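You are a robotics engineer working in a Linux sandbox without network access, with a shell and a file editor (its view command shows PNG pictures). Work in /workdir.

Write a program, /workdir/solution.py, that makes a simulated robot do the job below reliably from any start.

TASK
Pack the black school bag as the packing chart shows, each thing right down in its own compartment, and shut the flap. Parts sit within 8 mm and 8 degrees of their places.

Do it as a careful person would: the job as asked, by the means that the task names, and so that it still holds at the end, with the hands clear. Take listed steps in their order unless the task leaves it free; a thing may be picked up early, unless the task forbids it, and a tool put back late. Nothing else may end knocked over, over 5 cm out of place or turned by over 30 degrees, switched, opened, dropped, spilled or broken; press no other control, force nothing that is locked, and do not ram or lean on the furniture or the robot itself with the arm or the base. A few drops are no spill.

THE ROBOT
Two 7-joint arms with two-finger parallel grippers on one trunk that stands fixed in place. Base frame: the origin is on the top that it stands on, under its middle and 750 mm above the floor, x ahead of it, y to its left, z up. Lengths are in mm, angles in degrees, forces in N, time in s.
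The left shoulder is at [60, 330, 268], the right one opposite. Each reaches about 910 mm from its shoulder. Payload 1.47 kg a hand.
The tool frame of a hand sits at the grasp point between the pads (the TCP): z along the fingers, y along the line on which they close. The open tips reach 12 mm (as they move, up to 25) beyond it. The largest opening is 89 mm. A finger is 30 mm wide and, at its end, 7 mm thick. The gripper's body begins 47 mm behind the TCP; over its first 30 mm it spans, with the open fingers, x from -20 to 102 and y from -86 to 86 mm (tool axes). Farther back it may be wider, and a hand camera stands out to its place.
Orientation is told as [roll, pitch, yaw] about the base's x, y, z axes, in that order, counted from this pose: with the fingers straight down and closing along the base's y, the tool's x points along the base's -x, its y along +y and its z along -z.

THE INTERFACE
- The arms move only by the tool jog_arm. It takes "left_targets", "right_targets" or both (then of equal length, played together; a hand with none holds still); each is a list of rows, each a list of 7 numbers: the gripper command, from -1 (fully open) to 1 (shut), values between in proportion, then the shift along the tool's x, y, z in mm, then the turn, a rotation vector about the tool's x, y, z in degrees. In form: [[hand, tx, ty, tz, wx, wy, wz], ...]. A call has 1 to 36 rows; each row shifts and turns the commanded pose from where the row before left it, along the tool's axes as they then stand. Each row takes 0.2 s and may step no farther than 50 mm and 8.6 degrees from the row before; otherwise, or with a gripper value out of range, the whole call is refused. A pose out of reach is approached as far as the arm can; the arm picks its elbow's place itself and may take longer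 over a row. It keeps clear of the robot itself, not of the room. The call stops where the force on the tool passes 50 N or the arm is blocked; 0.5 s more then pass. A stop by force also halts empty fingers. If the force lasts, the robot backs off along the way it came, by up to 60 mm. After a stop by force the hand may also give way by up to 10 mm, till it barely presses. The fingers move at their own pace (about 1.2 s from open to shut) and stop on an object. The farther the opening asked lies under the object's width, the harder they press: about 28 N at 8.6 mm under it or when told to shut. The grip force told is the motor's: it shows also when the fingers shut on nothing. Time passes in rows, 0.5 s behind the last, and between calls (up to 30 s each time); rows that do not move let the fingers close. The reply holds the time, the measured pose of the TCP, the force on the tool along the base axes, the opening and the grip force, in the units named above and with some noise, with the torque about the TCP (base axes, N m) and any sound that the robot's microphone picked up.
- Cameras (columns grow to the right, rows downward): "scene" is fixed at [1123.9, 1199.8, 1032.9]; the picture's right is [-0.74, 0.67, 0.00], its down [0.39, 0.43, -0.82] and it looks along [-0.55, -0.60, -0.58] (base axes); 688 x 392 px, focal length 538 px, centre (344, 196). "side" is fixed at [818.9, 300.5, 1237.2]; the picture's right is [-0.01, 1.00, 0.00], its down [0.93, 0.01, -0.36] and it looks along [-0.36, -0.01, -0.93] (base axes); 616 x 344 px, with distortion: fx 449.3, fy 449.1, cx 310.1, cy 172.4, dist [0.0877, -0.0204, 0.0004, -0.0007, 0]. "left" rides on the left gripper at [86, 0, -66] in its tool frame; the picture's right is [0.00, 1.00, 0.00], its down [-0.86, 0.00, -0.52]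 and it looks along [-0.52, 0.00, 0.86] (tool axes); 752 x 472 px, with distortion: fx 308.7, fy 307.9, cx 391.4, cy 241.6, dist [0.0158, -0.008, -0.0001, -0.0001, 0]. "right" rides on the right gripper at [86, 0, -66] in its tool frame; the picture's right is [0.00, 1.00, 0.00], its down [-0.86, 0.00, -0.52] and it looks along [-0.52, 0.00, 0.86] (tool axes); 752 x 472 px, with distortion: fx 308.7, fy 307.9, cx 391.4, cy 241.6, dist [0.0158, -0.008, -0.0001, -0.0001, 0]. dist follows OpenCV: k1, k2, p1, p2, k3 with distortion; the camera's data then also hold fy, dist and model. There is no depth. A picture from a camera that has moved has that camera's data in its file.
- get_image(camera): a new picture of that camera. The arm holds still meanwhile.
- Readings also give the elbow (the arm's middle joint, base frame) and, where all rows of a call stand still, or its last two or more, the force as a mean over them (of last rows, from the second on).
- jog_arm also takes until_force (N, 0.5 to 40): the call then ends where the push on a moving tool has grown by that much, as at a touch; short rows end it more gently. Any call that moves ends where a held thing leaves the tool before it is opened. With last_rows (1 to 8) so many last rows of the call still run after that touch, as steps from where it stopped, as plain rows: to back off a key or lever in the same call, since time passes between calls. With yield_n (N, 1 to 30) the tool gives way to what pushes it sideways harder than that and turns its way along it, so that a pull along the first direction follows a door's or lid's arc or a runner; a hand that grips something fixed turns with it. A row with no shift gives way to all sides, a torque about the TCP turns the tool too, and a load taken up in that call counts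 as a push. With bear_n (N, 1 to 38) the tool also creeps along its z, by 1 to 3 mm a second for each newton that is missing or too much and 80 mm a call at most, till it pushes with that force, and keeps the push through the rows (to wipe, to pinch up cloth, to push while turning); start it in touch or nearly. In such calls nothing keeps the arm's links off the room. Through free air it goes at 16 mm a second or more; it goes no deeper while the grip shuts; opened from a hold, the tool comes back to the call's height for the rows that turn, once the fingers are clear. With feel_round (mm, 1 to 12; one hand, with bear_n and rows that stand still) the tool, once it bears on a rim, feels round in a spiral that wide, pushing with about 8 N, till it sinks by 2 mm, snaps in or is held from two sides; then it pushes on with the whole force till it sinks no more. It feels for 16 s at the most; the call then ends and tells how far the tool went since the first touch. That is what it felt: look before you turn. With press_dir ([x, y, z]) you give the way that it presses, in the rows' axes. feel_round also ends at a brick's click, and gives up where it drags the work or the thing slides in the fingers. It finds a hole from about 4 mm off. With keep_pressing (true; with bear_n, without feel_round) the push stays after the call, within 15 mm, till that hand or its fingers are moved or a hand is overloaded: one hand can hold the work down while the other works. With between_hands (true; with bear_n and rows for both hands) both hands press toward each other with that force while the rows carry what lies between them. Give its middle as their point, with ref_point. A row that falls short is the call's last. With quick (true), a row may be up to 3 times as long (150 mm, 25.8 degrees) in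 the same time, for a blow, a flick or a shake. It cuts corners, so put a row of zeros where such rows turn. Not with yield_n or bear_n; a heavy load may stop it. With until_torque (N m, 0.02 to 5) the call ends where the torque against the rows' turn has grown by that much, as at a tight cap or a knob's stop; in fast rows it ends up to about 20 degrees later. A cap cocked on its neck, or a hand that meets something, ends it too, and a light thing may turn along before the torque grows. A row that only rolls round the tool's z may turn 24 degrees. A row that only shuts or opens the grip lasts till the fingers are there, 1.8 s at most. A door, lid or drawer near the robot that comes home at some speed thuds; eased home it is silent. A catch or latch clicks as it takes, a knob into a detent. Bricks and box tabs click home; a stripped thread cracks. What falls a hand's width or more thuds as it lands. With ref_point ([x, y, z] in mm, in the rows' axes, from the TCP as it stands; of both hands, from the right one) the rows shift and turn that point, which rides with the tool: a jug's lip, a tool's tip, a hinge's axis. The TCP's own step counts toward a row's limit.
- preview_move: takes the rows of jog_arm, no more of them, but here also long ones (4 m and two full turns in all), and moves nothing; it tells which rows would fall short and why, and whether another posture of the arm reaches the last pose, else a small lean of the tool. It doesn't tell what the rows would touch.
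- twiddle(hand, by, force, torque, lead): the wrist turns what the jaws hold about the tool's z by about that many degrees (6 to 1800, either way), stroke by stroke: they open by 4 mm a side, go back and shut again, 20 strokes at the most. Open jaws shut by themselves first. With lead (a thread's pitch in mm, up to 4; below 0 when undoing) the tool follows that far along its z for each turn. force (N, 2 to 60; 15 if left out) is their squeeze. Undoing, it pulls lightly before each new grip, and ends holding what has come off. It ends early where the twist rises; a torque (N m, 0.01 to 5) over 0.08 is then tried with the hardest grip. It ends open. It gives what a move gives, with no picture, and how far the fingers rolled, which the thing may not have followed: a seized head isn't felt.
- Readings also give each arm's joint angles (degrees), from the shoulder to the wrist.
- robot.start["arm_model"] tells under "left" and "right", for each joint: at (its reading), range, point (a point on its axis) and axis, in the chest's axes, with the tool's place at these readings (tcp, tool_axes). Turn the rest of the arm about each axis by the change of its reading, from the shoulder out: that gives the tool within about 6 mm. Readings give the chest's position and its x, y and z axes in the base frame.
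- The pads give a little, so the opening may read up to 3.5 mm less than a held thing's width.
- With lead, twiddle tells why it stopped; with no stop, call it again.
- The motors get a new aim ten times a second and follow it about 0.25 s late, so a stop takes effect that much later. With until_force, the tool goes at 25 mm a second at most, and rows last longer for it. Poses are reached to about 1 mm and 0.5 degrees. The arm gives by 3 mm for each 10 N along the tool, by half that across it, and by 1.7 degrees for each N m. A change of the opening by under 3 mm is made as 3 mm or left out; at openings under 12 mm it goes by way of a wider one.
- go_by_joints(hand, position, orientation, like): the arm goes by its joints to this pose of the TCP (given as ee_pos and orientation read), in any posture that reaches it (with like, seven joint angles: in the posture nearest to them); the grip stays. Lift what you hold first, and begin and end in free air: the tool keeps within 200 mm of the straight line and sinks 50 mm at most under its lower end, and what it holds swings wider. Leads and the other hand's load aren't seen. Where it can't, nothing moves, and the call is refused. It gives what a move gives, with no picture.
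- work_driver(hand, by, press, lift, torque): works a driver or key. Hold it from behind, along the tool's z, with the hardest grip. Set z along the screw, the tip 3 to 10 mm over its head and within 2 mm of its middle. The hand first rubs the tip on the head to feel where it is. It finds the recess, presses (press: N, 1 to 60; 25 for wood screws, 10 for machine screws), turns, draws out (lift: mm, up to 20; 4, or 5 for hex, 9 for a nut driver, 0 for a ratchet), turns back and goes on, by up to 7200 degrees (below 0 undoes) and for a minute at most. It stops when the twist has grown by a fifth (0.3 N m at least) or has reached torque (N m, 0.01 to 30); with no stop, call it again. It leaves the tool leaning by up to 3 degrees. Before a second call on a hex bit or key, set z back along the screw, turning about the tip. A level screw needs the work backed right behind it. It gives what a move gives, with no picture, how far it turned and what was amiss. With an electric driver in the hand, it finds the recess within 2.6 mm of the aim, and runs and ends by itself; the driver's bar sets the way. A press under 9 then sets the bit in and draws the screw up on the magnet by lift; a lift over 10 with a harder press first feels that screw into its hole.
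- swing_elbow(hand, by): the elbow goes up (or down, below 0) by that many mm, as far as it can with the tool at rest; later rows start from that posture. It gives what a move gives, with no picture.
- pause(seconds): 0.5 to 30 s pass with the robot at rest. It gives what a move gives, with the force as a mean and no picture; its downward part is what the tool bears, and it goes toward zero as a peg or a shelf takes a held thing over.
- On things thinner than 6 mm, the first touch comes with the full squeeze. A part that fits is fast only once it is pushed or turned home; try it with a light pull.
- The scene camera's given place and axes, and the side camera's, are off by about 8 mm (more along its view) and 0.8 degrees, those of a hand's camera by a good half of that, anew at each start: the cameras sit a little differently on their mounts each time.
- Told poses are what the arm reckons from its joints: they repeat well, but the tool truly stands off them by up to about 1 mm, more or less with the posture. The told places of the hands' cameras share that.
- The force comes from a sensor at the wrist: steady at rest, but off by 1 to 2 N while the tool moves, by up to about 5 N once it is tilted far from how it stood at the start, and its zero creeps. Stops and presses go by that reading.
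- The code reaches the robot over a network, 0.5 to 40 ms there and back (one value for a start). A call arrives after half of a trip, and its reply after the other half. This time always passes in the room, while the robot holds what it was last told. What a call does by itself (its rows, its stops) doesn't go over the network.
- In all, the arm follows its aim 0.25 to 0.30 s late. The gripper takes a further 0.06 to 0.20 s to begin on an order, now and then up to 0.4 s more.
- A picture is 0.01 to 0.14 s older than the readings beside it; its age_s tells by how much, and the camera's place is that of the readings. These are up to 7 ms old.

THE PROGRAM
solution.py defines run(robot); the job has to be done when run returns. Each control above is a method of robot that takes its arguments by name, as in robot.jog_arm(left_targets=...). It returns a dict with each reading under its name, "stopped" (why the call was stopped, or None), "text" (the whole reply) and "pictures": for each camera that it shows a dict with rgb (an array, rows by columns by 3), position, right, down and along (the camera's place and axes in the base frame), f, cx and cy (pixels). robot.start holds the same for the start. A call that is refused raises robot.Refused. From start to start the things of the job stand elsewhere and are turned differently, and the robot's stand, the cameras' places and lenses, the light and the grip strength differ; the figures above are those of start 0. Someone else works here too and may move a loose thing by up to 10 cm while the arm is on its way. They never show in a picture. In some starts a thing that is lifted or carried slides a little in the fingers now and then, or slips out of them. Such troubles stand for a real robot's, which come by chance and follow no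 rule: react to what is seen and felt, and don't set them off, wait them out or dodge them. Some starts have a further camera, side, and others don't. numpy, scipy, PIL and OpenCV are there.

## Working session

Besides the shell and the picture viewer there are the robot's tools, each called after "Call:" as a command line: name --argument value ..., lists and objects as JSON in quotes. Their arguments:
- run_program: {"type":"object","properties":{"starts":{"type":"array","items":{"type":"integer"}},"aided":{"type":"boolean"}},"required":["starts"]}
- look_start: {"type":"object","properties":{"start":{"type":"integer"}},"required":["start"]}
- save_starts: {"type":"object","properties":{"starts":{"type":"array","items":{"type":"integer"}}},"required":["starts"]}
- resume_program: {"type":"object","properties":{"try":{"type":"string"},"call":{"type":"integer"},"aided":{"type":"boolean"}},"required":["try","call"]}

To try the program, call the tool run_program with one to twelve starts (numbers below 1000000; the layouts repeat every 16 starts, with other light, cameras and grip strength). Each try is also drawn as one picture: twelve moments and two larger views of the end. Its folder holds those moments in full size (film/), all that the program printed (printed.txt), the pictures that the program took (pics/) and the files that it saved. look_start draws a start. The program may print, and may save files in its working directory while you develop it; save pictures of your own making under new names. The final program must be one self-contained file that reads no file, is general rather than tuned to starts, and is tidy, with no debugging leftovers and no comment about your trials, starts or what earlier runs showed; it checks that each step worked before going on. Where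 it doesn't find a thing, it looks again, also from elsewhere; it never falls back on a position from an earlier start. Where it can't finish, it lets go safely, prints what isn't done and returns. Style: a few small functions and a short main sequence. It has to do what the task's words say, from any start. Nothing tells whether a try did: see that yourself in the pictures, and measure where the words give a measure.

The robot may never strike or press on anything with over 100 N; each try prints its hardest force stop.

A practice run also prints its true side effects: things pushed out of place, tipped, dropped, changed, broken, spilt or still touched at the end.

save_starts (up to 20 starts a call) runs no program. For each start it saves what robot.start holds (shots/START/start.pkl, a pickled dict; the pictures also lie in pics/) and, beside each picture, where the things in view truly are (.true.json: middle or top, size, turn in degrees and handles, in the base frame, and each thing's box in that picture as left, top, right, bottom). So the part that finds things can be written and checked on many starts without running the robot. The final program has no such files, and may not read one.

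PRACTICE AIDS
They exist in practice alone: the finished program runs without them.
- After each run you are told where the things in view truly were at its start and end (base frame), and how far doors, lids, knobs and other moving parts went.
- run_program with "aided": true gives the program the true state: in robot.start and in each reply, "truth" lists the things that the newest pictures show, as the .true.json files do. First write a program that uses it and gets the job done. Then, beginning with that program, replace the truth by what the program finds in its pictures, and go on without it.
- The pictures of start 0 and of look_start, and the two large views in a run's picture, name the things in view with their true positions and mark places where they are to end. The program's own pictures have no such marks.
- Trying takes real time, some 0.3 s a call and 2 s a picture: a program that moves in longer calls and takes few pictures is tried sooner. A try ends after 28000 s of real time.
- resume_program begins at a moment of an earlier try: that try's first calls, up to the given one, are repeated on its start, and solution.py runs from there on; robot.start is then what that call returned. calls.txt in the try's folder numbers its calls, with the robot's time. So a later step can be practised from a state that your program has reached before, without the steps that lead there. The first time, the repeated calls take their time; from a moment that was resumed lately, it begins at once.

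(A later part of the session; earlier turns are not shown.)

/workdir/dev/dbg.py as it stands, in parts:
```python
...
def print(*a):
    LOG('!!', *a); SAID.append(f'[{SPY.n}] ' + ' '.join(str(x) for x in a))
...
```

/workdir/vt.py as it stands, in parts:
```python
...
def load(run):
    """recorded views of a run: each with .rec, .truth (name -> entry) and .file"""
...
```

```bash
cd /workdir && cat dev/p5_job.py dev/dbg.py
```

```text
# ---------------------------------------------------------------- finding ways and things

class Scene:
    """The arms and what is known of the things on the desk."""

    def __init__(self, robot):
        self.robot = robot
        self.left, self.right = Arm(robot, "left"), Arm(robot, "right")
        self.bag, self.items = Bag(), make_items()
        self.flap = Flap(self.bag)
        self.things = [self.bag, self.flap] + self.items

    def other(self, arm):
        return self.right if arm is self.left else self.left

    def nearer(self, point):
        return self.left if point[1] > (self.bag.pose.p[1] if self.bag.pose else 0) else self.right

    def place(self, item):
        return self.bag.pose @ item.place

    def holds(self, item):
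        """Whether the thing was last seen right down in its compartment."""
        if not item.pose:
            return False
        seat = self.place(item).inv() @ item.pose
        return norm(seat.p) < 7 and abs(seat.R[2, 2]) > np.cos(np.radians(6))

    def obstacles(self, arm, *but):
        other = self.other(arm)
        known = [thing.solids() for thing in self.things if thing.pose and thing not in but]
        return np.vstack([ROOM, other.links(other.q), other.hand(), *known] + [UNSEEN] * (not self.bag.pose))

    def picture(self, arm):
        other = self.other(arm)
        blockers = np.vstack([solids(arm.pose, hand_boxes(arm.gap)[:-1], 2.0), other.hand(), other.links(other.q)])
        return View(self.robot.get_image(camera=arm.side)["pictures"][arm.side], arm.mount, blockers)

    def enter(self, arm, routes, gap, *but):
        """Swing to the start of the first route (poses and a tag) that leaves ample room, or else the most; gives the tag."""
        obstacles, everything, options = self.obstacles(arm, *but), self.obstacles(arm), []
        for goals, tag in routes:
            poses = arm.path(goals[0], goals, 50, 12)
            if any(clearance(solids(pose, hand_boxes(gap)), obstacles) < 1 for pose in poses):
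                continue
            for q in arm.postures(poses[0]):
                room = arm.room_along(q, poses, obstacles)
                for way in ([q], [arm.lifted(arm.q), arm.lifted(q), q]) if room > 0 else ():
                    legs = [arm.room_swinging(a, b, everything) for a, b in zip([arm.q] + way, way)]
                    options.append((min(room, 35, *legs) - len(way), way, goals[0], tag))
                    if min(legs) > min(room, 20):
                        break
            if any(option[0] > 20 for option in options):
                break
        for room, way, pose, tag in sorted(options, key=lambda option: -option[0])[:3]:
            if room > 0 and all(arm.swing(arm.chain(q)[0], q) for q in way[:-1]) and arm.swing(pose, way[-1]):
                return tag
        raise Trouble(f"the {arm.side} arm finds no free way")

    def face(self, arm, target, azimuth, elevation, distance):
        """Bring the hand's camera to where it sees the target from about that side."""
        changes = product((0, 50, 110), (0, 12), (0, 15, -15, 35, -35))
        self.enter(arm, [([viewpoint(target, azimuth + a, elevation + e, distance + d)], None) for d, e, a in changes], FULL_GAP)

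    def look(self, arm, *where):
        self.face(arm, *where)
        return self.picture(arm)

    def watch(self, arm):
        """Put this hand where it sees the bag's mouth and leaves it free for the other."""
        if not (arm.post and arm.post.near(arm.pose, 2, 2)):
            self.face(arm, self.bag.pose @ (10, 0, 215), self.bag.pose.yaw - 48 * arm.sense, 28, 330)
            arm.post = arm.pose


def find_bag(scene):
    """Look down on the desk from one place after another till the bag is found."""
    for azimuth, y in product((-80, 80, 0), (200, 400, 0)):
        view = scene.look(scene.nearer((0, y - 1)), np.array([370, y, 100]), azimuth, 88, 440)
        if recognise([view], scene.bag, scene.things):
            return
    raise Trouble("the bag was not found")


def calibrate(scene):
    """Learn from pictures of the bag how the hand cameras sit on their mounts."""
    bag, views = scene.bag, []
    for arm, sides in ((scene.left, ((-90, 82), (0, 70), (90, 75))), (scene.right, ((-90, 70), (-20, 78), (90, 88)))):
        for azimuth, elevation in sides:
            views.append(scene.look(arm, bag.pose @ (20, -30 * arm.sense, 120), bag.pose.yaw + azimuth, elevation, 290))
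            line_up(views[-1], bag, scene.things)
        scene.watch(arm)
    fit(views, {bag: bag.freedom}, scene.things, calibrate=True)


def look_round(scene, target, distance, turned=0):
    """Two pictures of a spot on the desk, from the front and from the side."""
    arm = scene.nearer(target)
    scene.watch(scene.other(arm))
    arm.open_to(FULL_GAP)
    return [scene.look(arm, target, turned + azimuth, elevation, distance) for azimuth, elevation in ((0, 68), (-90 * arm.sense, 82))]


def survey(scene):
    """Find the bag and get a first idea of where the things stand beside it."""
    for arm in (scene.left, scene.right):
        arm.rise(420)
    find_bag(scene)
    calibrate(scene)
    for side in (Y, -Y):
        views = look_round(scene, scene.bag.pose.p + 320 * side + (40, 0, 100), 330)
        for item in scene.items:
            item.pose or recognise(views, item, scene.things)


def find(scene, item):
    """Look for the thing where it was last seen, then all over the desk; gives the pictures that show it."""
    spots = [(np.array([380, y, 100]), 340, turned) for turned in (0, 40) for y in (520, -120, 280, 100)]
    if item.pose:
        spots.insert(0, (item.pose.p * (1, 1, 0) + Z * min(165, item.top), 260, 0))
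    for spot in spots:
        views = look_round(scene, *spot)
        if recognise(views, item, scene.things):
            return views
    item.pose = None
    raise Trouble(f"the {item.name} was not found")


# ---------------------------------------------------------------- handling the things

CARRY_HEIGHT = 200.0        # of the bottom of a carried thing
ENTRY_HEIGHT = 136.0        # of its bottom, just over the dividers
GRIP_DEPTH = 20.0


class Hold:
    """A thing between the fingers; grip is the tool's pose in the thing's frame."""

    def __init__(self, scene, arm, item, width):
        self.scene, self.arm, self.item, self.width = scene, arm, item, width
        arm.open_to(0)
        self.grip = item.pose.inv() @ arm.pose
        self.check()

    def check(self):
        arm = self.arm
        if abs(arm.gap + 1 - self.width) > 4 or "left the tool" in str(arm.reply["stopped"]):
            arm.open_to(min(FULL_GAP, self.width + 14))
            arm.rise(400)
            raise Trouble(f"the {self.item.name} is not in the fingers")

    def carry(self, *goals, **options):
        """Take the thing through these poses; tells whether it got there."""
        reached = self.arm.move(*[goal @ self.grip for goal in goals], **options)
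        self.check()
        self.item.pose = self.arm.pose @ self.grip.inv()
        return reached

    def regard(self):
        """See anew where the bag stands and how the thing hangs in the fingers."""
        scene, item, axes = self.scene, self.item, self.arm.pose.R
        views = [scene.picture(scene.other(self.arm)), scene.picture(self.arm)]
        sliding, unmoved = give(3, 0.5, 3, 0.3, 2, 0.3, axes=axes), give(1, 1, 0.01, 0.01, 0.01, 0.3)
        follow(views, item, scene.things, grid((24, 2), 0, (20, 2), 0, (15, 1.5), 0), sliding, axes)
        follow(views, scene.bag, scene.things, grid((30, 2), (30, 2), 0, 0, 0, (6, 1)), unmoved)
        fit(views, {item: sliding, scene.bag: unmoved}, scene.things, spreads=(1, 1))
        self.grip = item.pose.inv() @ self.arm.pose

    def set_down(self, pose):
        """Lower the thing onto this place till it bears, and let go."""
        self.carry(pose.raised(15), step=5, until_force=5)
        self.carry(self.item.pose.raised(-30), step=2, until_force=3)
        self.arm.open_to(min(FULL_GAP, self.width + 18))
        self.arm.move(self.arm.aim @ Pose(-Z * 60), step=20)
        self.arm.rise(330)


def take(scene, arm, item, views, grip, width):
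    """Come down on the thing from over it, looking on the way whether it is still there, and grip it."""
    arm.open_to(min(FULL_GAP, width + 20))
    for height in (GRIP_DEPTH + 25, 0):
        views = views + [scene.picture(arm)]
        follow(views[-1:], item, scene.things, grid((4, 1), (4, 1), 0, 0, 0, 0), item.freedom)
        there = support(views[-1:], item, scene.things) > 0.25
        fit(views, {item: item.freedom}, scene.things)
        goal = (item.pose @ grip).raised(height)
        if not (there and (arm.move(goal) if height else arm.feel(goal))):
            arm.rise(330)
            raise Trouble(f"the {item.name} is not where it was seen")
    return Hold(scene, arm, item, width)


def stand_up(scene, arm, item, views):
    """Take a lying thing by one end and stand it on the other, within the place where it lay."""
    up = np.round(item.pose.R[2]) if not item.round else item.pose.R[2]
    across = np.cross(up, Z)
    width = item.width if item.round else abs(across) @ item.size

    def routes():
        ends = (1,) if item.round else (1, -1)
        for end, lean, shift, yaw in product(ends, (40, 28), (0, 45, -45), (-90, -45, 90, 135, -135, 45, 180, 0)):
            fingers = -np.sin(np.radians(lean)) * end * Z - np.cos(np.radians(lean)) * up
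            tips = Pose(end * Z * (item.size[2] / 2 - 26) - up * 3, np.array([np.cross(end * across, fingers), end * across, fingers]).T)
            grip = tips @ Pose(-Z * tip_reach(width))
            R = turn(Z * yaw) @ np.array([up, np.cross(end * Z, up), end * Z])
            standing = Pose(item.pose @ (Z * shift), R).at_height(5 + item.size[2] / 2)
            if clearance(solids(standing, item.boxes), scene.obstacles(arm, item)[1:]) > 25:
                poses = [pose @ grip for pose in (item.pose.raised(130), item.pose, item.pose.raised(150), standing.raised(60), standing)]
                yield poses + [poses[-1] @ Pose(-Z * 60)], (grip, standing)
    if width > FULL_GAP - 6:
        raise Trouble(f"the {item.name} lies too flat to be gripped")
    grip, standing = scene.enter(arm, routes(), min(FULL_GAP, width + 20), item)
    hold = take(scene, arm, item, views, grip, width)
    hold.carry(item.pose.raised(150), step=20)
    hold.carry(standing.raised(60))
    hold.regard()
    hold.set_down(standing)


def aloft(item, pose):
    return pose.at_height(CARRY_HEIGHT + item.size[2] / 2)


def way_to_bag(scene, item):
    """The poses by which a thing that is lifted comes over its compartment: from the side, to pass the flap."""
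    place = scene.place(item)
    beside = (place.inv() @ item.pose).p[1]
    return [aloft(item, pose) for pose in (item.pose, place @ Pose(Y * 0.75 * beside), place)]


def release_height(scene, arm, item, grip):
    """How far over its place the thing has to be let go, for the fingers to stay clear."""
    hand, obstacles = scene.place(item) @ grip, scene.obstacles(arm, item)
    return next((h for h in range(90) if clearance(solids(hand.raised(h), hand_boxes(item.width + 7)), obstacles) > 2.5), 90)


def pick(scene, arm, item, views):
    """Take the upright thing by its top."""
    def routes():
        for lean, yaw in product((0, 14, -14, 27, -27), (0, 180, 90, -90) if item.round else (-90, 90)):
            grip = hand_pose(Z * (item.size[2] / 2 - GRIP_DEPTH), yaw, lean) @ Pose(-Z * tip_reach(item.width))
            released = scene.place(item).raised(release_height(scene, arm, item, grip) + 1)
            yield [pose @ grip for pose in (item.pose.raised(110), item.pose, *way_to_bag(scene, item), released)], grip
    return take(scene, arm, item, views, scene.enter(arm, routes(), item.width + 7, item), item.width)


def lower(scene, hold, aside):
    """Feel the held thing down into its compartment; tells whether it went in."""
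    item = hold.item

    def over(bottom):
        return (scene.place(item) @ Pose(aside)).at_height(bottom + item.size[2] / 2)
    hold.regard()
    hold.carry(over(CARRY_HEIGHT - 10))
    if not hold.carry(over(ENTRY_HEIGHT), step=5, until_force=5):
        return False
    hold.regard()
    last = scene.place(item).raised(release_height(scene, hold.arm, item, hold.grip) or -2)
    for goal, step in ((over(ENTRY_HEIGHT - 8), 3), (over(ENTRY_HEIGHT - 42), 2.5), (last, 5)):
        if not hold.carry(goal, step=step, until_force=5):
            break
    return item.pose.p[2] < last.p[2] + 12


def insert(scene, hold):
    """Bring the held thing into its compartment and let go, or else put it back."""
    arm, item, origin = hold.arm, hold.item, hold.item.pose
    way = way_to_bag(scene, item)
    hold.carry(origin.raised(60), step=15)
    hold.carry(*way)
    for aside in ((0, 0, 0), (0, 0, 0), (1.5, 0, 0), (-1.5, 0, 0), (0, 2, 0), (0, -2, 0)):
        if lower(scene, hold, aside):
            arm.open_to(item.width + 7)
            arm.move(arm.aim.raised(40), step=10)
            arm.rise(330)
            arm.open_to(FULL_GAP)
            return
        hold.carry(aloft(item, item.pose), step=10)
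    hold.carry(*way[::-1])
    hold.set_down(origin)
    raise Trouble(f"the {item.name} does not go into its compartment")


def seated(scene, arm, item):
    """Look whether the thing has gone right down."""
    views = [scene.picture(scene.other(arm)), scene.picture(arm)]
    item.pose = scene.place(item)
    steps, play = grid((4, 1), (6, 1.5), (30, 2), 0, 0, 0), give(2, 2, 3, 1, 1, 1)
    return follow(views, item, scene.things, steps, play, scene.bag.pose.R) > 0.35 and scene.holds(item)


def pack(scene, item):
    """Find the thing, stand it up if it lies, and put it into its compartment."""
    views = find(scene, item)
    if abs(item.pose.R[2, 2]) < 0.9:
        stand_up(scene, scene.nearer(item.pose.p), item, views)
        views = find(scene, item)
    if scene.holds(item):
        return
    if item.pose.R[2, 2] < 0.9:
        raise Trouble(f"the {item.name} does not stand")
    arm = scene.nearer(item.pose.p)
    scene.watch(scene.other(arm))
    insert(scene, pick(scene, arm, item, views))
    if not seated(scene, arm, item):
        raise Trouble(f"the {item.name} is not seen down in its compartment")


def shut_flap(scene):
    """Take the flap's right edge loosely between the fingers, lead it down and slip out from under it."""
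    arm, bag = scene.right, scene.bag

    def routes():
        for radius, (yaw, lean) in product((90, 115), ((90, -45), (-90, 45), (90, -33), (-90, 33), (90, -58), (-90, 58))):
            def hand(angle, out):
                hinge = bag.pose @ Pose((-59, 0, 177), turn(-Y * angle))
                return Pose(hinge @ (radius, -152 - out, 0), (bag.pose @ hand_pose((0, 0, 0), yaw, lean)).R)
            poses = [hand(150, 45).raised(120), hand(150, 45), *[hand(angle, 0) for angle in range(150, 24, -25)], hand(25, 50)]
            yield poses, poses
    scene.watch(scene.left)
    arm.open_to(FULL_GAP)
    poses = scene.enter(arm, routes(), FULL_GAP, scene.flap)
    arm.move(poses[1])
    arm.move(*poses[2:-1], step=8, until_force=10)
    arm.move(poses[-1], step=10)
    arm.rise(350)
    scene.picture(scene.left)


def attempt(step, *arguments):
    """Try a step a few times; tells whether it worked."""
    for _ in range(3):
        try:
            step(*arguments)
            return True
        except Trouble as trouble:
            print(f"{step.__name__}: {trouble}")
    return False


def run(robot):
    scene = Scene(robot)
    if not attempt(survey, scene):
        return print("Not done: nothing is packed.")
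    unpacked = scene.items
    for _ in range(2):
        unpacked = [item for item in unpacked if not attempt(pack, scene, item)]
    if unpacked:
        return print("Not done: the flap is open, and not packed are:", ", ".join(item.name for item in unpacked))
    print("Done." if attempt(shut_flap, scene) else "Not done: the flap is not shut.")


import pickle, time, inspect, builtins
np.set_printoptions(precision=1, suppress=True, linewidth=250)
DEBUG = False
LINES, RECS, SAID = [], [], []
NAMES = {'pencil tin': 'small pencil tin', 'teal flask': 'small teal flask', 'document case': 'frosted document case'}
def LOG(*a): LINES.append(' '.join(str(x) for x in a))
def print(*a):
    LOG('!!', *a); SAID.append(f'[{SPY.n}] ' + ' '.join(str(x) for x in a))
def show(p): return p and f"{p.p} {turn_of(p.R)}"
class Spy:
    def __init__(s, r): s.r, s.start, s.Refused, s.truth, s.n, s.seen = r, r.start, r.Refused, {t['name']: t for t in r.start.get('truth', [])}, 0, []
    def __getattr__(s, name):
        def f(**kw):
            try: rep = getattr(s.r, name)(**kw)
            except s.Refused as e:
                LOG('  REFUSED', name, str(e)[:200]); raise
            s.n += 1
            s.seen = rep.get('truth', [])
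            for t in s.seen:
                o = s.truth.get(t['name']); s.truth[t['name']] = t
                if o and (np.linalg.norm(np.subtract(o['centre'], t['centre'])) > 2 or abs(o.get('yaw', 0) - t.get('yaw', 0)) > 2):
                    LOG('     T', t['name'], '->', t['centre'], t.get('yaw'), t.get('tilt'), t.get('now', ''))
            if name != 'get_image' and 'time' in rep:
                s.time = rep['time']
                sides = [h for h in ('left', 'right') if h + '_targets' in kw or kw.get('hand') == h]
                extra = [str(rep['stopped'])[:90]] if rep.get('stopped') else []
                extra += [l[:120] for l in rep['text'].split('\n') if not l.startswith(('left_', 'right_', 'chest', 'time', 'left j', 'right j', 'stop'))]
                if 'leant' in rep['text']: SAID.append(f'[{s.n}] ' + str([l for l in extra if 'leant' in l]))
                LOG(f'  [{s.n}] {rep["time"]} {name[:4]}', *[f'{h[0].upper()} {rep[h + "_ee_pos"]} {rep[h + "_orientation"]} F{rep[h + "_contact_force"]} gap {rep[h + "_finger_gap"]} q{[round(a) for a in rep[h + "_joint angles"]]}' for h in sides], extra or '')
            return rep
        return f
def ERR(t):
    x = SPY.truth.get(NAMES.get(t.name, t.name))
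    if not (x and t.pose): return ''
    c = t.pose @ (0, 0, 87) if t.name == 'school bag' else t.pose.p
    return f"err {c - x['centre']} yaw {x['yaw']} tilt {x['tilt']}"
def wrapf(owner, name, after):
    g = globals(); old = g[name] if owner is None else getattr(owner, name)
    def f(*a, **k):
        r = old(*a, **k); after(r, *a); return r
    f.__name__ = name
    g.__setitem__(name, f) if owner is None else setattr(owner, name, f)
def _rec(v, scene, arm):
    st = [f.function for f in inspect.stack(0)[1:12] if f.function not in ('f', '<listcomp>')]
    RECS.append(dict(call=SPY.n, side=arm.side, stack=st, blockers=v.blockers, told=(v.told.p, v.told.R), tool=(arm.pose.p, arm.pose.R), gap=arm.gap,
        poses={t.name: (t.pose.p, t.pose.R) for t in scene.things if t.pose}, truth=SPY.seen, mount=arm.mount))
    v.n = SPY.n
wrapf(Scene, 'picture', _rec)
def sups(V, t, o): return [f'{v.n}:{support([v], t, o):.2f}' for v in V]
wrapf(None, 'recognise', lambda r, V, t, o: LOG('recognise', t.name, r, round(t.merit, 2), show(t.pose), sups(V, t, o) if t.pose else '', ERR(t)))
wrapf(None, 'follow', lambda r, V, t, o, *a: LOG('follow', inspect.stack(0)[2].function, t.name, round(r, 2), show(t.pose), sups(V, t, o), ERR(t)))
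wrapf(None, 'calibrate', lambda r, s: LOG('calibrated', show(s.bag.pose), ERR(s.bag), s.left.mount.step, s.right.mount.step))
wrapf(None, 'lower', lambda r, s, h, a: (LOG('lower', h.item.name, r, s.place(h.item).step_to(h.item.pose), ERR(h.item)), r or SAID.append(f'[{SPY.n}] blocked {h.item.name}')))
wrapf(None, 'seated', lambda r, s, a, t: LOG('seated', t.name, r, s.place(t).step_to(t.pose), ERR(t)))
_regard = Hold.regard
def regard(h):
    before = h.item.pose; _regard(h); LOG('regard', h.item.name, 'slide', before.step_to(h.item.pose), ERR(h.item), 'bag', ERR(h.scene.bag))
Hold.regard = regard
_run = run
def run(robot):
    global SPY
    SPY = Spy(robot); LINES.clear(); RECS.clear(); SAID.clear(); t0 = time.process_time()
    try: _run(SPY)
    finally:
        for r in RECS: r['mount'] = (r['mount'].step, r['mount'].information)
        pickle.dump(RECS, open('recs.pkl', 'wb')); open('log.txt', 'w').write('\n'.join(LINES) + '\n')
        builtins.print(' | '.join(SAID)[-700:], f'cpu {time.process_time() - t0:.0f}')
```

```bash
cd /workdir && cat dev/e5.py && python - <<'E'
import json
for s in (4,5):
    d=json.load(open(f'runs/011_start{s}/lean.json'))
    print('start',s)
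    for r in d:
        print(str(r)[:330])
E
```

```text
def run(robot):
    import json
    sc = Scene(robot); arm = sc.left; out = []
    sc.right.rise(400); arm.rise(420)
    def go(j1, j2):
        for j4 in range(110, 20, -5):
            q = np.array([j1, j2, 0, j4, 0, max(0, 180 - j4 - j2 - 30), 0.]); p = arm.chain(q)[0]
            if p.p[2] > 430: break
        ok = arm.swing(p, q)
        T = {t['name']: t for t in robot.get_image(camera='scene').get('truth', [])}
        le = [l for l in arm.reply['text'].split('\n') if 'leant' in l]
        out.append(dict(q=arm.q.tolist(), ok=bool(ok), leant=le, bag=T.get('school bag'), flap=T.get('school bag flap')))
        return le
    for j1 in (-20, -45, 10, -32, 35):
        for j2 in (0, 14, 22, 28, 34, 40, 46, 52):
            if go(j1, j2): break
        go(j1, 0)
    for j1, j2 in product((-40, 0, 30, 60), (-25, -45, -60)): go(j1, j2)
    json.dump(out, open('lean.json', 'w'))
start 4
{'q': [-10.0, 0.1, -10.2, 94.9, 0.3, 55.3, -0.4], 'ok': True, 'leant': [], 'bag': {'name': 'school bag', 'centre': [306.0, 202.0, 87.0], 'size': [310.0, 189.0, 174.0], 'yaw': 78.0, 'tilt': 0, 'foot_top_z': [0.0, 174.0]}, 'flap': {'name': 'school bag flap', 'centre': [171.0, 231.0, 240.0], 'handles': [[163.0, 232.0, 321.0]], 'mov
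{'q': [-19.2, 14.2, -0.9, 74.7, 0.3, 61.2, -0.4], 'ok': True, 'leant': ['the left upper arm leant on something, up to 11 N'], 'bag': {'name': 'school bag', 'centre': [316.0, 201.0, 87.0], 'size': [310.0, 189.0, 174.0], 'yaw': 76.0, 'tilt': 0, 'foot_top_z': [0.0, 174.0]}, 'flap': {'name': 'school bag flap', 'centre': [182.0, 234.
{'q': [-18.9, -0.2, -1.1, 95.4, -0.1, 54.7, -0.3], 'ok': True, 'leant': ['the left upper arm leant on something, up to 7 N'], 'bag': {'name': 'school bag', 'centre': [316.0, 201.0, 87.0], 'size': [310.0, 189.0, 174.0], 'yaw': 76.0, 'tilt': 0, 'foot_top_z': [0.0, 174.0]}, 'flap': {'name': 'school bag flap', 'centre': [184.0, 233.
{'q': [-30.8, 0.1, -14.2, 94.9, -0.1, 55.2, 0.2], 'ok': True, 'leant': ['the left upper arm leant on something, up to 10 N'], 'bag': {'name': 'school bag', 'centre': [331.0, 204.0, 88.0], 'size': [310.0, 189.0, 174.0], 'yaw': 72.0, 'tilt': 1, 'foot_top_z': [0.0, 176.0]}, 'flap': {'name': 'school bag flap', 'centre': [202.0, 245.
{'q': [-30.8, 0.0, -14.2, 95.0, -0.3, 55.1, 0.2], 'ok': True, 'leant': ['the left upper arm leant on something, up to 5 N'], 'bag': {'name': 'school bag', 'centre': [331.0, 204.0, 88.0], 'size': [310.0, 189.0, 174.0], 'yaw': 72.0, 'tilt': 1, 'foot_top_z': [0.0, 176.0]}, 'flap': {'name': 'school bag flap', 'centre': [202.0, 245.0
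{'q': [-2.0, -0.1, 12.2, 95.2, -0.3, 54.8, 0.5], 'ok': True, 'leant': ['the left upper arm leant on something, up to 6 N'], 'bag': {'name': 'school bag', 'centre': [331.0, 203.0, 87.0], 'size': [310.0, 189.0, 174.0], 'yaw': 73.0, 'tilt': 0, 'foot_top_z': [0.0, 174.0]}, 'flap': {'name': 'school bag flap', 'centre': [199.0, 244.0,
{'q': [-2.1, -0.1, 12.1, 95.2, -0.2, 54.8, 0.2], 'ok': True, 'leant': [], 'bag': {'name': 'school bag', 'centre': [331.0, 203.0, 87.0], 'size': [310.0, 189.0, 174.0], 'yaw': 73.0, 'tilt': 0, 'foot_top_z': [0.0, 174.0]}, 'flap': {'name': 'school bag flap', 'centre': [199.0, 244.0, 240.0], 'handles': [[191.0, 246.0, 321.0]], 'move
{'q': [-22.4, 0.0, -10.0, 94.9, 0.6, 55.2, -0.4], 'ok': True, 'leant': [], 'bag': {'name': 'school bag', 'centre': [331.0, 203.0, 87.0], 'size': [310.0, 189.0, 174.0], 'yaw': 73.0, 'tilt': 0, 'foot_top_z': [0.0, 174.0]}, 'flap': {'name': 'school bag flap', 'centre': [199.0, 244.0, 240.0], 'handles': [[191.0, 246.0, 321.0]], 'mov
{'q': [-31.2, 14.4, -1.0, 74.3, 0.4, 61.5, -0.3], 'ok': True, 'leant': ['the left upper arm leant on something, up to 9 N'], 'bag': {'name': 'school bag', 'centre': [332.0, 203.0, 87.0], 'size': [310.0, 189.0, 174.0], 'yaw': 72.0, 'tilt': 0, 'foot_top_z': [0.0, 174.0]}, 'flap': {'name': 'school bag flap', 'centre': [201.0, 245.0
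{'q': [-30.7, 0.0, -1.3, 95.1, 0.1, 55.0, -0.2], 'ok': True, 'leant': ['the left upper arm leant on something, up to 6 N'], 'bag': {'name': 'school bag', 'centre': [332.0, 203.0, 87.0], 'size': [310.0, 189.0, 174.0], 'yaw': 72.0, 'tilt': 0, 'foot_top_z': [0.0, 174.0]}, 'flap': {'name': 'school bag flap', 'centre': [202.0, 245.0,
{'q': [5.5, 0.1, 29.7, 94.9, -0.2, 55.2, 0.3], 'ok': True, 'leant': [], 'bag': {'name': 'school bag', 'centre': [332.0, 203.0, 87.0], 'size': [310.0, 189.0, 174.0], 'yaw': 72.0, 'tilt': 0, 'foot_top_z': [0.0, 174.0]}, 'flap': {'name': 'school bag flap', 'centre': [201.0, 245.0, 240.0], 'handles': [[193.0, 248.0, 321.0]], 'moves'
{'q': [34.8, 14.0, 0.3, 75.1, -0.3, 61.0, 0.3], 'ok': True, 'leant': [], 'bag': {'name': 'school bag', 'centre': [332.0, 203.0, 87.0], 'size': [310.0, 189.0, 174.0], 'yaw': 72.0, 'tilt': 0, 'foot_top_z': [0.0, 174.0]}, 'flap': {'name': 'school bag flap', 'centre': [201.0, 245.0, 240.0], 'handles': [[193.0, 248.0, 321.0]], 'moves
{'q': [34.7, 22.1, 0.5, 64.8, -0.4, 63.2, 0.4], 'ok': True, 'leant': [], 'bag': {'name': 'school bag', 'centre': [332.0, 203.0, 87.0], 'size': [310.0, 189.0, 174.0], 'yaw': 72.0, 'tilt': 0, 'foot_top_z': [0.0, 174.0]}, 'flap': {'name': 'school bag flap', 'centre': [201.0, 245.0, 240.0], 'handles': [[193.0, 248.0, 321.0]], 'moves
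{'q': [34.7, 27.8, 0.6, 55.3, -0.5, 67.0, 0.5], 'ok': True, 'leant': [], 'bag': {'name': 'school bag', 'centre': [332.0, 203.0, 87.0], 'size': [310.0, 189.0, 174.0], 'yaw': 72.0, 'tilt': 0, 'foot_top_z': [0.0, 174.0]}, 'flap': {'name': 'school bag flap', 'centre': [201.0, 245.0, 240.0], 'handles': [[193.0, 248.0, 321.0]], 'moves
{'q': [34.8, 33.8, 0.6, 45.3, -0.6, 70.9, 0.4], 'ok': True, 'leant': [], 'bag': {'name': 'school bag', 'centre': [332.0, 203.0, 87.0], 'size': [310.0, 189.0, 174.0], 'yaw': 72.0, 'tilt': 0, 'foot_top_z': [0.0, 174.0]}, 'flap': {'name': 'school bag flap', 'centre': [201.0, 245.0, 240.0], 'handles': [[193.0, 248.0, 321.0]], 'moves
{'q': [34.9, 40.1, 0.6, 34.8, -0.6, 75.2, 0.5], 'ok': True, 'leant': [], 'bag': {'name': 'school bag', 'centre': [332.0, 203.0, 87.0], 'size': [310.0, 189.0, 174.0], 'yaw': 72.0, 'tilt': 0, 'foot_top_z': [0.0, 174.0]}, 'flap': {'name': 'school bag flap', 'centre': [201.0, 245.0, 240.0], 'handles': [[193.0, 248.0, 321.0]], 'moves
{'q': [34.9, 44.1, 0.6, 28.3, -0.6, 77.5, 0.4], 'ok': True, 'leant': [], 'bag': {'name': 'school bag', 'centre': [332.0, 203.0, 87.0], 'size': [310.0, 189.0, 174.0], 'yaw': 72.0, 'tilt': 0, 'foot_top_z': [0.0, 174.0]}, 'flap': {'name': 'school bag flap', 'centre': [201.0, 245.0, 240.0], 'handles': [[193.0, 248.0, 321.0]], 'moves
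{'q': [34.7, 51.2, 0.8, 26.1, -0.6, 72.4, -0.2], 'ok': True, 'leant': ['the left upper arm leant on something, up to 7 N'], 'bag': {'name': 'school bag', 'centre': [332.0, 203.0, 87.0], 'size': [310.0, 189.0, 174.0], 'yaw': 72.0, 'tilt': 0, 'foot_top_z': [0.0, 174.0]}, 'flap': {'name': 'school bag flap', 'centre': [201.0, 245.0,
{'q': [33.5, -0.2, 1.4, 95.3, 0.2, 54.8, -0.5], 'ok': True, 'leant': ['the left upper arm leant on something, up to 4 N'], 'bag': {'name': 'school bag', 'centre': [332.0, 203.0, 87.0], 'size': [310.0, 189.0, 174.0], 'yaw': 72.0, 'tilt': 0, 'foot_top_z': [0.0, 174.0]}, 'flap': {'name': 'school bag flap', 'centre': [201.0, 245.0, 
{'q': [-38.7, -25.0, -1.1, 110.0, -0.6, 65.0, 0.5], 'ok': True, 'leant': ['the left upper arm leant on something, up to 5 N'], 'bag': {'name': 'school bag', 'centre': [344.0, 207.0, 87.0], 'size': [310.0, 189.0, 174.0], 'yaw': 69.0, 'tilt': 0, 'foot_top_z': [0.0, 174.0]}, 'flap': {'name': 'school bag flap', 'centre': [216.0, 257
{'q': [-39.8, -45.1, 0.0, 110.1, -0.3, 85.0, 0.2], 'ok': True, 'leant': ['the left upper arm leant on something, up to 5 N'], 'bag': {'name': 'school bag', 'centre': [345.0, 207.0, 87.0], 'size': [310.0, 189.0, 174.0], 'yaw': 68.0, 'tilt': 0, 'foot_top_z': [0.0, 174.0]}, 'flap': {'name': 'school bag flap', 'centre': [220.0, 257.
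{'q': [-39.2, -59.9, 0.0, 110.0, -0.6, 100.0, 0.7], 'ok': True, 'leant': [], 'bag': {'name': 'school bag', 'centre': [345.0, 207.0, 87.0], 'size': [310.0, 189.0, 174.0], 'yaw': 68.0, 'tilt': 0, 'foot_top_z': [0.0, 174.0]}, 'flap': {'name': 'school bag flap', 'centre': [220.0, 257.0, 244.0], 'handles': [[216.0, 258.0, 325.0]], 'm
{'q': [-0.1, -25.2, -0.1, 110.1, 0.1, 65.1, -0.2], 'ok': True, 'leant': [], 'bag': {'name': 'school bag', 'centre': [345.0, 207.0, 87.0], 'size': [310.0, 189.0, 174.0], 'yaw': 69.0, 'tilt': 0, 'foot_top_z': [0.0, 174.0]}, 'flap': {'name': 'school bag flap', 'centre': [216.0, 257.0, 240.0], 'handles': [[209.0, 260.0, 321.0]], 'mo
{'q': [-0.1, -44.9, 0.0, 109.9, 0.1, 85.1, 0.0], 'ok': True, 'leant': [], 'bag': {'name': 'school bag', 'centre': [345.0, 207.0, 87.0], 'size': [310.0, 189.0, 174.0], 'yaw': 69.0, 'tilt': 0, 'foot_top_z': [0.0, 174.0]}, 'flap': {'name': 'school bag flap', 'centre': [216.0, 257.0, 240.0], 'handles': [[209.0, 260.0, 321.0]], 'move
{'q': [-0.1, -60.0, 0.0, 110.0, 0.0, 100.1, 0.1], 'ok': True, 'leant': [], 'bag': {'name': 'school bag', 'centre': [345.0, 207.0, 87.0], 'size': [310.0, 189.0, 174.0], 'yaw': 69.0, 'tilt': 0, 'foot_top_z': [0.0, 174.0]}, 'flap': {'name': 'school bag flap', 'centre': [216.0, 257.0, 240.0], 'handles': [[209.0, 260.0, 321.0]], 'mov
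{'q': [29.4, -24.7, 0.5, 109.8, 0.0, 65.0, -0.2], 'ok': True, 'leant': [], 'bag': {'name': 'school bag', 'centre': [345.0, 207.0, 87.0], 'size': [310.0, 189.0, 174.0], 'yaw': 69.0, 'tilt': 0, 'foot_top_z': [0.0, 174.0]}, 'flap': {'name': 'school bag flap', 'centre': [216.0, 257.0, 240.0], 'handles': [[209.0, 260.0, 321.0]], 'mov
{'q': [28.8, -45.3, 0.6, 110.4, 0.5, 84.5, -0.5], 'ok': True, 'leant': [], 'bag': {'name': 'school bag', 'centre': [345.0, 207.0, 87.0], 'size': [310.0, 189.0, 174.0], 'yaw': 69.0, 'tilt': 0, 'foot_top_z': [0.0, 174.0]}, 'flap': {'name': 'school bag flap', 'centre': [216.0, 257.0, 240.0], 'handles': [[209.0, 260.0, 321.0]], 'mov
{'q': [28.4, -60.2, 0.3, 110.2, 0.7, 99.7, -0.9], 'ok': True, 'leant': [], 'bag': {'name': 'school bag', 'centre': [345.0, 207.0, 87.0], 'size': [310.0, 189.0, 174.0], 'yaw': 69.0, 'tilt': 0, 'foot_top_z': [0.0, 174.0]}, 'flap': {'name': 'school bag flap', 'centre': [216.0, 257.0, 240.0], 'handles': [[209.0, 260.0, 321.0]], 'mov
{'q': [44.6, -42.7, -0.1, 110.3, 0.2, 82.3, -0.3], 'ok': False, 'leant': [], 'bag': {'name': 'school bag', 'centre': [345.0, 207.0, 87.0], 'size': [310.0, 189.0, 174.0], 'yaw': 69.0, 'tilt': 0, 'foot_top_z': [0.0, 174.0]}, 'flap': {'name': 'school bag flap', 'centre': [216.0, 257.0, 240.0], 'handles': [[209.0, 260.0, 321.0]], 'm
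{'q': [58.0, -45.0, 0.7, 109.9, 1.2, 85.2, -1.1], 'ok': True, 'leant': [], 'bag': {'name': 'school bag', 'centre': [345.0, 207.0, 87.0], 'size': [310.0, 189.0, 174.0], 'yaw': 69.0, 'tilt': 0, 'foot_top_z': [0.0, 174.0]}, 'flap': {'name': 'school bag flap', 'centre': [216.0, 257.0, 240.0], 'handles': [[209.0, 260.0, 321.0]], 'mov
{'q': [57.2, -60.3, 0.2, 110.2, 1.5, 99.8, -1.9], 'ok': True, 'leant': [], 'bag': {'name': 'school bag', 'centre': [345.0, 207.0, 87.0], 'size': [310.0, 189.0, 174.0], 'yaw': 69.0, 'tilt': 0, 'foot_top_z': [0.0, 174.0]}, 'flap': {'name': 'school bag flap', 'centre': [216.0, 257.0, 240.0], 'handles': [[209.0, 260.0, 321.0]], 'mov
start 5
{'q': [-14.1, 0.1, -5.8, 94.8, 0.1, 55.2, -0.1], 'ok': True, 'leant': ['the left upper arm leant on something, up to 6 N'], 'bag': {'name': 'school bag', 'centre': [338.0, 196.0, 87.0], 'size': [310.0, 189.0, 174.0], 'yaw': 100.0, 'tilt': 0, 'foot_top_z': [0.0, 174.0]}, 'flap': None}
{'q': [-14.2, 0.0, -5.9, 94.8, 0.1, 55.2, -0.3], 'ok': True, 'leant': [], 'bag': {'name': 'school bag', 'centre': [338.0, 196.0, 87.0], 'size': [310.0, 189.0, 174.0], 'yaw': 100.0, 'tilt': 0, 'foot_top_z': [0.0, 174.0]}, 'flap': None}
{'q': [-26.5, 0.2, -18.7, 94.7, 0.1, 55.3, -0.1], 'ok': True, 'leant': ['the left upper arm leant on something, up to 10 N'], 'bag': {'name': 'school bag', 'centre': [340.0, 201.0, 87.0], 'size': [310.0, 189.0, 174.0], 'yaw': 97.0, 'tilt': 0, 'foot_top_z': [0.0, 174.0]}, 'flap': None}
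{'q': [-26.4, 0.2, -18.6, 94.7, -0.1, 55.3, 0.0], 'ok': True, 'leant': [], 'bag': {'name': 'school bag', 'centre': [340.0, 201.0, 87.0], 'size': [310.0, 189.0, 174.0], 'yaw': 97.0, 'tilt': 0, 'foot_top_z': [0.0, 174.0]}, 'flap': None}
{'q': [1.9, -0.1, 8.4, 95.1, -0.5, 55.0, 0.4], 'ok': True, 'leant': [], 'bag': {'name': 'school bag', 'centre': [340.0, 201.0, 87.0], 'size': [310.0, 189.0, 174.0], 'yaw': 97.0, 'tilt': 0, 'foot_top_z': [0.0, 174.0]}, 'flap': None}
{'q': [9.5, 14.3, 0.6, 74.6, -0.2, 61.2, 0.1], 'ok': True, 'leant': [], 'bag': {'name': 'school bag', 'centre': [340.0, 201.0, 87.0], 'size': [310.0, 189.0, 174.0], 'yaw': 97.0, 'tilt': 0, 'foot_top_z': [0.0, 174.0]}, 'flap': None}
{'q': [9.6, 22.1, 0.6, 64.8, -0.3, 63.2, 0.2], 'ok': True, 'leant': [], 'bag': {'name': 'school bag', 'centre': [340.0, 201.0, 87.0], 'size': [310.0, 189.0, 174.0], 'yaw': 97.0, 'tilt': 0, 'foot_top_z': [0.0, 174.0]}, 'flap': None}
{'q': [9.7, 28.1, 0.6, 54.8, -0.4, 67.2, 0.2], 'ok': True, 'leant': [], 'bag': {'name': 'school bag', 'centre': [340.0, 201.0, 87.0], 'size': [310.0, 189.0, 174.0], 'yaw': 97.0, 'tilt': 0, 'foot_top_z': [0.0, 174.0]}, 'flap': None}
{'q': [9.7, 34.3, 0.6, 44.5, -0.4, 71.3, 0.1], 'ok': True, 'leant': [], 'bag': {'name': 'school bag', 'centre': [340.0, 201.0, 87.0], 'size': [310.0, 189.0, 174.0], 'yaw': 97.0, 'tilt': 0, 'foot_top_z': [0.0, 174.0]}, 'flap': None}
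{'q': [9.8, 40.9, 0.6, 33.1, -0.5, 75.9, 0.1], 'ok': True, 'leant': [], 'bag': {'name': 'school bag', 'centre': [340.0, 201.0, 87.0], 'size': [310.0, 189.0, 174.0], 'yaw': 97.0, 'tilt': 0, 'foot_top_z': [0.0, 174.0]}, 'flap': None}
{'q': [9.9, 38.5, 1.1, 35.3, -1.0, 75.4, 0.4], 'ok': False, 'leant': ['the left upper arm leant on something, up to 54 N'], 'bag': {'name': 'school bag', 'centre': [340.0, 201.0, 87.0], 'size': [310.0, 189.0, 174.0], 'yaw': 97.0, 'tilt': 0, 'foot_top_z': [0.0, 174.0]}, 'flap': None}
{'q': [8.8, 0.1, 1.2, 94.9, 0.1, 55.0, -0.2], 'ok': True, 'leant': [], 'bag': {'name': 'school bag', 'centre': [340.0, 201.0, 87.0], 'size': [310.0, 189.0, 174.0], 'yaw': 97.0, 'tilt': 0, 'foot_top_z': [0.0, 174.0]}, 'flap': None}
{'q': [-12.6, 0.1, -19.3, 94.6, 0.2, 55.5, -0.2], 'ok': True, 'leant': [], 'bag': {'name': 'school bag', 'centre': [340.0, 201.0, 87.0], 'size': [310.0, 189.0, 174.0], 'yaw': 97.0, 'tilt': 0, 'foot_top_z': [0.0, 174.0]}, 'flap': None}
{'q': [-31.7, 14.1, -0.1, 74.8, -0.1, 61.3, 0.3], 'ok': True, 'leant': ['the left upper arm leant on something, up to 9 N'], 'bag': {'name': 'school bag', 'centre': [344.0, 202.0, 87.0], 'size': [310.0, 189.0, 174.0], 'yaw': 95.0, 'tilt': 0, 'foot_top_z': [0.0, 174.0]}, 'flap': None}
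{'q': [-31.4, 0.1, -0.6, 94.7, 0.0, 55.2, 0.0], 'ok': True, 'leant': [], 'bag': {'name': 'school bag', 'centre': [344.0, 202.0, 87.0], 'size': [310.0, 189.0, 174.0], 'yaw': 95.0, 'tilt': 0, 'foot_top_z': [0.0, 174.0]}, 'flap': None}
{'q': [4.8, 0.2, 30.1, 94.7, 0.0, 55.2, -0.1], 'ok': True, 'leant': [], 'bag': {'name': 'school bag', 'centre': [344.0, 202.0, 87.0], 'size': [310.0, 189.0, 174.0], 'yaw': 95.0, 'tilt': 0, 'foot_top_z': [0.0, 174.0]}, 'flap': {'name': 'school bag flap', 'centre': [206.0, 189.0, 240.0], 'handles': [[198.0, 188.0, 321.0]], 'moves'
{'q': [34.6, 14.3, 0.4, 74.5, 0.0, 61.4, -0.2], 'ok': True, 'leant': [], 'bag': {'name': 'school bag', 'centre': [344.0, 202.0, 87.0], 'size': [310.0, 189.0, 174.0], 'yaw': 95.0, 'tilt': 0, 'foot_top_z': [0.0, 174.0]}, 'flap': None}
{'q': [34.6, 22.1, 0.6, 64.8, -0.2, 63.2, 0.0], 'ok': True, 'leant': [], 'bag': {'name': 'school bag', 'centre': [344.0, 202.0, 87.0], 'size': [310.0, 189.0, 174.0], 'yaw': 95.0, 'tilt': 0, 'foot_top_z': [0.0, 174.0]}, 'flap': None}
{'q': [34.5, 28.1, 0.6, 54.6, -0.3, 67.4, 0.0], 'ok': True, 'leant': [], 'bag': {'name': 'school bag', 'centre': [344.0, 202.0, 87.0], 'size': [310.0, 189.0, 174.0], 'yaw': 95.0, 'tilt': 0, 'foot_top_z': [0.0, 174.0]}, 'flap': None}
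{'q': [34.6, 34.4, 0.7, 44.2, -0.3, 71.5, 0.0], 'ok': True, 'leant': [], 'bag': {'name': 'school bag', 'centre': [344.0, 202.0, 87.0], 'size': [310.0, 189.0, 174.0], 'yaw': 95.0, 'tilt': 0, 'foot_top_z': [0.0, 174.0]}, 'flap': None}
{'q': [34.7, 40.1, 0.6, 34.7, -0.4, 75.2, 0.0], 'ok': True, 'leant': [], 'bag': {'name': 'school bag', 'centre': [344.0, 202.0, 87.0], 'size': [310.0, 189.0, 174.0], 'yaw': 95.0, 'tilt': 0, 'foot_top_z': [0.0, 174.0]}, 'flap': None}
{'q': [35.0, 47.2, -0.4, 22.5, 0.4, 80.3, -0.2], 'ok': True, 'leant': [], 'bag': {'name': 'school bag', 'centre': [344.0, 202.0, 87.0], 'size': [310.0, 189.0, 174.0], 'yaw': 95.0, 'tilt': 0, 'foot_top_z': [0.0, 174.0]}, 'flap': None}
{'q': [35.0, 52.4, -0.3, 23.8, 0.4, 73.8, -0.2], 'ok': True, 'leant': ['the left upper arm leant on something, up to 23 N'], 'bag': {'name': 'school bag', 'centre': [344.0, 202.0, 87.0], 'size': [310.0, 189.0, 174.0], 'yaw': 95.0, 'tilt': 0, 'foot_top_z': [0.0, 174.0]}, 'flap': None}
{'q': [34.4, 0.0, 0.5, 94.8, 0.1, 55.2, -0.2], 'ok': True, 'leant': ['the left upper arm leant on something, up to 23 N'], 'bag': {'name': 'school bag', 'centre': [344.0, 202.0, 87.0], 'size': [310.0, 189.0, 174.0], 'yaw': 95.0, 'tilt': 0, 'foot_top_z': [0.0, 174.0]}, 'flap': {'name': 'school bag flap', 'centre': [206.0, 189.0, 
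{'q': [-38.4, -25.1, -1.2, 110.1, -0.6, 64.8, 0.5], 'ok': True, 'leant': ['the left upper arm leant on something, up to 5 N'], 'bag': {'name': 'school bag', 'centre': [351.0, 208.0, 87.0], 'size': [310.0, 189.0, 174.0], 'yaw': 92.0, 'tilt': 0, 'foot_top_z': [0.0, 174.0]}, 'flap': None}
{'q': [-39.5, -44.9, -0.2, 110.0, -0.2, 84.8, 0.2], 'ok': True, 'leant': ['the left upper arm leant on something, up to 5 N'], 'bag': {'name': 'school bag', 'centre': [352.0, 208.0, 87.0], 'size': [310.0, 189.0, 174.0], 'yaw': 92.0, 'tilt': 0, 'foot_top_z': [0.0, 174.0]}, 'flap': {'name': 'school bag flap', 'centre': [217.0, 204
{'q': [-38.9, -60.3, -0.2, 110.3, -0.5, 99.6, 0.7], 'ok': True, 'leant': [], 'bag': {'name': 'school bag', 'centre': [352.0, 208.0, 87.0], 'size': [310.0, 189.0, 174.0], 'yaw': 92.0, 'tilt': 0, 'foot_top_z': [0.0, 174.0]}, 'flap': {'name': 'school bag flap', 'centre': [217.0, 204.0, 244.0], 'handles': [[213.0, 204.0, 325.0]], 'm
{'q': [-0.2, -24.7, 0.2, 109.7, 0.0, 65.1, 0.0], 'ok': True, 'leant': [], 'bag': {'name': 'school bag', 'centre': [352.0, 208.0, 87.0], 'size': [310.0, 189.0, 174.0], 'yaw': 92.0, 'tilt': 0, 'foot_top_z': [0.0, 174.0]}, 'flap': {'name': 'school bag flap', 'centre': [214.0, 204.0, 240.0], 'handles': [[206.0, 204.0, 321.0]], 'move
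{'q': [-0.2, -45.0, 0.1, 109.9, 0.0, 84.8, -0.1], 'ok': True, 'leant': [], 'bag': {'name': 'school bag', 'centre': [352.0, 208.0, 87.0], 'size': [310.0, 189.0, 174.0], 'yaw': 92.0, 'tilt': 0, 'foot_top_z': [0.0, 174.0]}, 'flap': {'name': 'school bag flap', 'centre': [214.0, 204.0, 240.0], 'handles': [[206.0, 204.0, 321.0]], 'mov
{'q': [-0.1, -60.0, 0.1, 110.0, 0.0, 99.8, -0.1], 'ok': True, 'leant': [], 'bag': {'name': 'school bag', 'centre': [352.0, 208.0, 87.0], 'size': [310.0, 189.0, 174.0], 'yaw': 92.0, 'tilt': 0, 'foot_top_z': [0.0, 174.0]}, 'flap': {'name': 'school bag flap', 'centre': [214.0, 204.0, 240.0], 'handles': [[206.0, 204.0, 321.0]], 'mov
{'q': [29.4, -24.6, 0.4, 109.4, 0.2, 65.6, -0.2], 'ok': True, 'leant': [], 'bag': {'name': 'school bag', 'centre': [352.0, 208.0, 87.0], 'size': [310.0, 189.0, 174.0], 'yaw': 92.0, 'tilt': 0, 'foot_top_z': [0.0, 174.0]}, 'flap': {'name': 'school bag flap', 'centre': [214.0, 204.0, 240.0], 'handles': [[206.0, 204.0, 321.0]], 'mov
{'q': [28.8, -44.9, 0.4, 109.9, 0.6, 85.0, -0.7], 'ok': True, 'leant': [], 'bag': {'name': 'school bag', 'centre': [352.0, 208.0, 87.0], 'size': [310.0, 189.0, 174.0], 'yaw': 92.0, 'tilt': 0, 'foot_top_z': [0.0, 174.0]}, 'flap': {'name': 'school bag flap', 'centre': [214.0, 204.0, 240.0], 'handles': [[206.0, 204.0, 321.0]], 'mov
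{'q': [28.4, -59.9, 0.1, 109.8, 0.8, 100.1, -1.1], 'ok': True, 'leant': [], 'bag': {'name': 'school bag', 'centre': [352.0, 208.0, 87.0], 'size': [310.0, 189.0, 174.0], 'yaw': 92.0, 'tilt': 0, 'foot_top_z': [0.0, 174.0]}, 'flap': {'name': 'school bag flap', 'centre': [214.0, 204.0, 240.0], 'handles': [[206.0, 204.0, 321.0]], 'mo
{'q': [58.5, -24.6, 0.8, 109.6, 0.9, 65.4, -0.8], 'ok': True, 'leant': [], 'bag': {'name': 'school bag', 'centre': [352.0, 208.0, 87.0], 'size': [310.0, 189.0, 174.0], 'yaw': 92.0, 'tilt': 0, 'foot_top_z': [0.0, 174.0]}, 'flap': {'name': 'school bag flap', 'centre': [214.0, 204.0, 240.0], 'handles': [[206.0, 204.0, 321.0]], 'mov
{'q': [57.4, -45.0, 0.9, 109.9, 1.5, 85.0, -1.5], 'ok': True, 'leant': [], 'bag': {'name': 'school bag', 'centre': [352.0, 208.0, 87.0], 'size': [310.0, 189.0, 174.0], 'yaw': 92.0, 'tilt': 0, 'foot_top_z': [0.0, 174.0]}, 'flap': {'name': 'school bag flap', 'centre': [214.0, 204.0, 240.0], 'handles': [[206.0, 204.0, 321.0]], 'mov
{'q': [58.0, -59.8, 0.1, 109.9, 1.1, 100.0, -1.5], 'ok': True, 'leant': [], 'bag': {'name': 'school bag', 'centre': [352.0, 208.0, 87.0], 'size': [310.0, 189.0, 174.0], 'yaw': 92.0, 'tilt': 0, 'foot_top_z': [0.0, 174.0]}, 'flap': {'name': 'school bag flap', 'centre': [214.0, 204.0, 240.0], 'handles': [[206.0, 204.0, 321.0]], 'mo
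```

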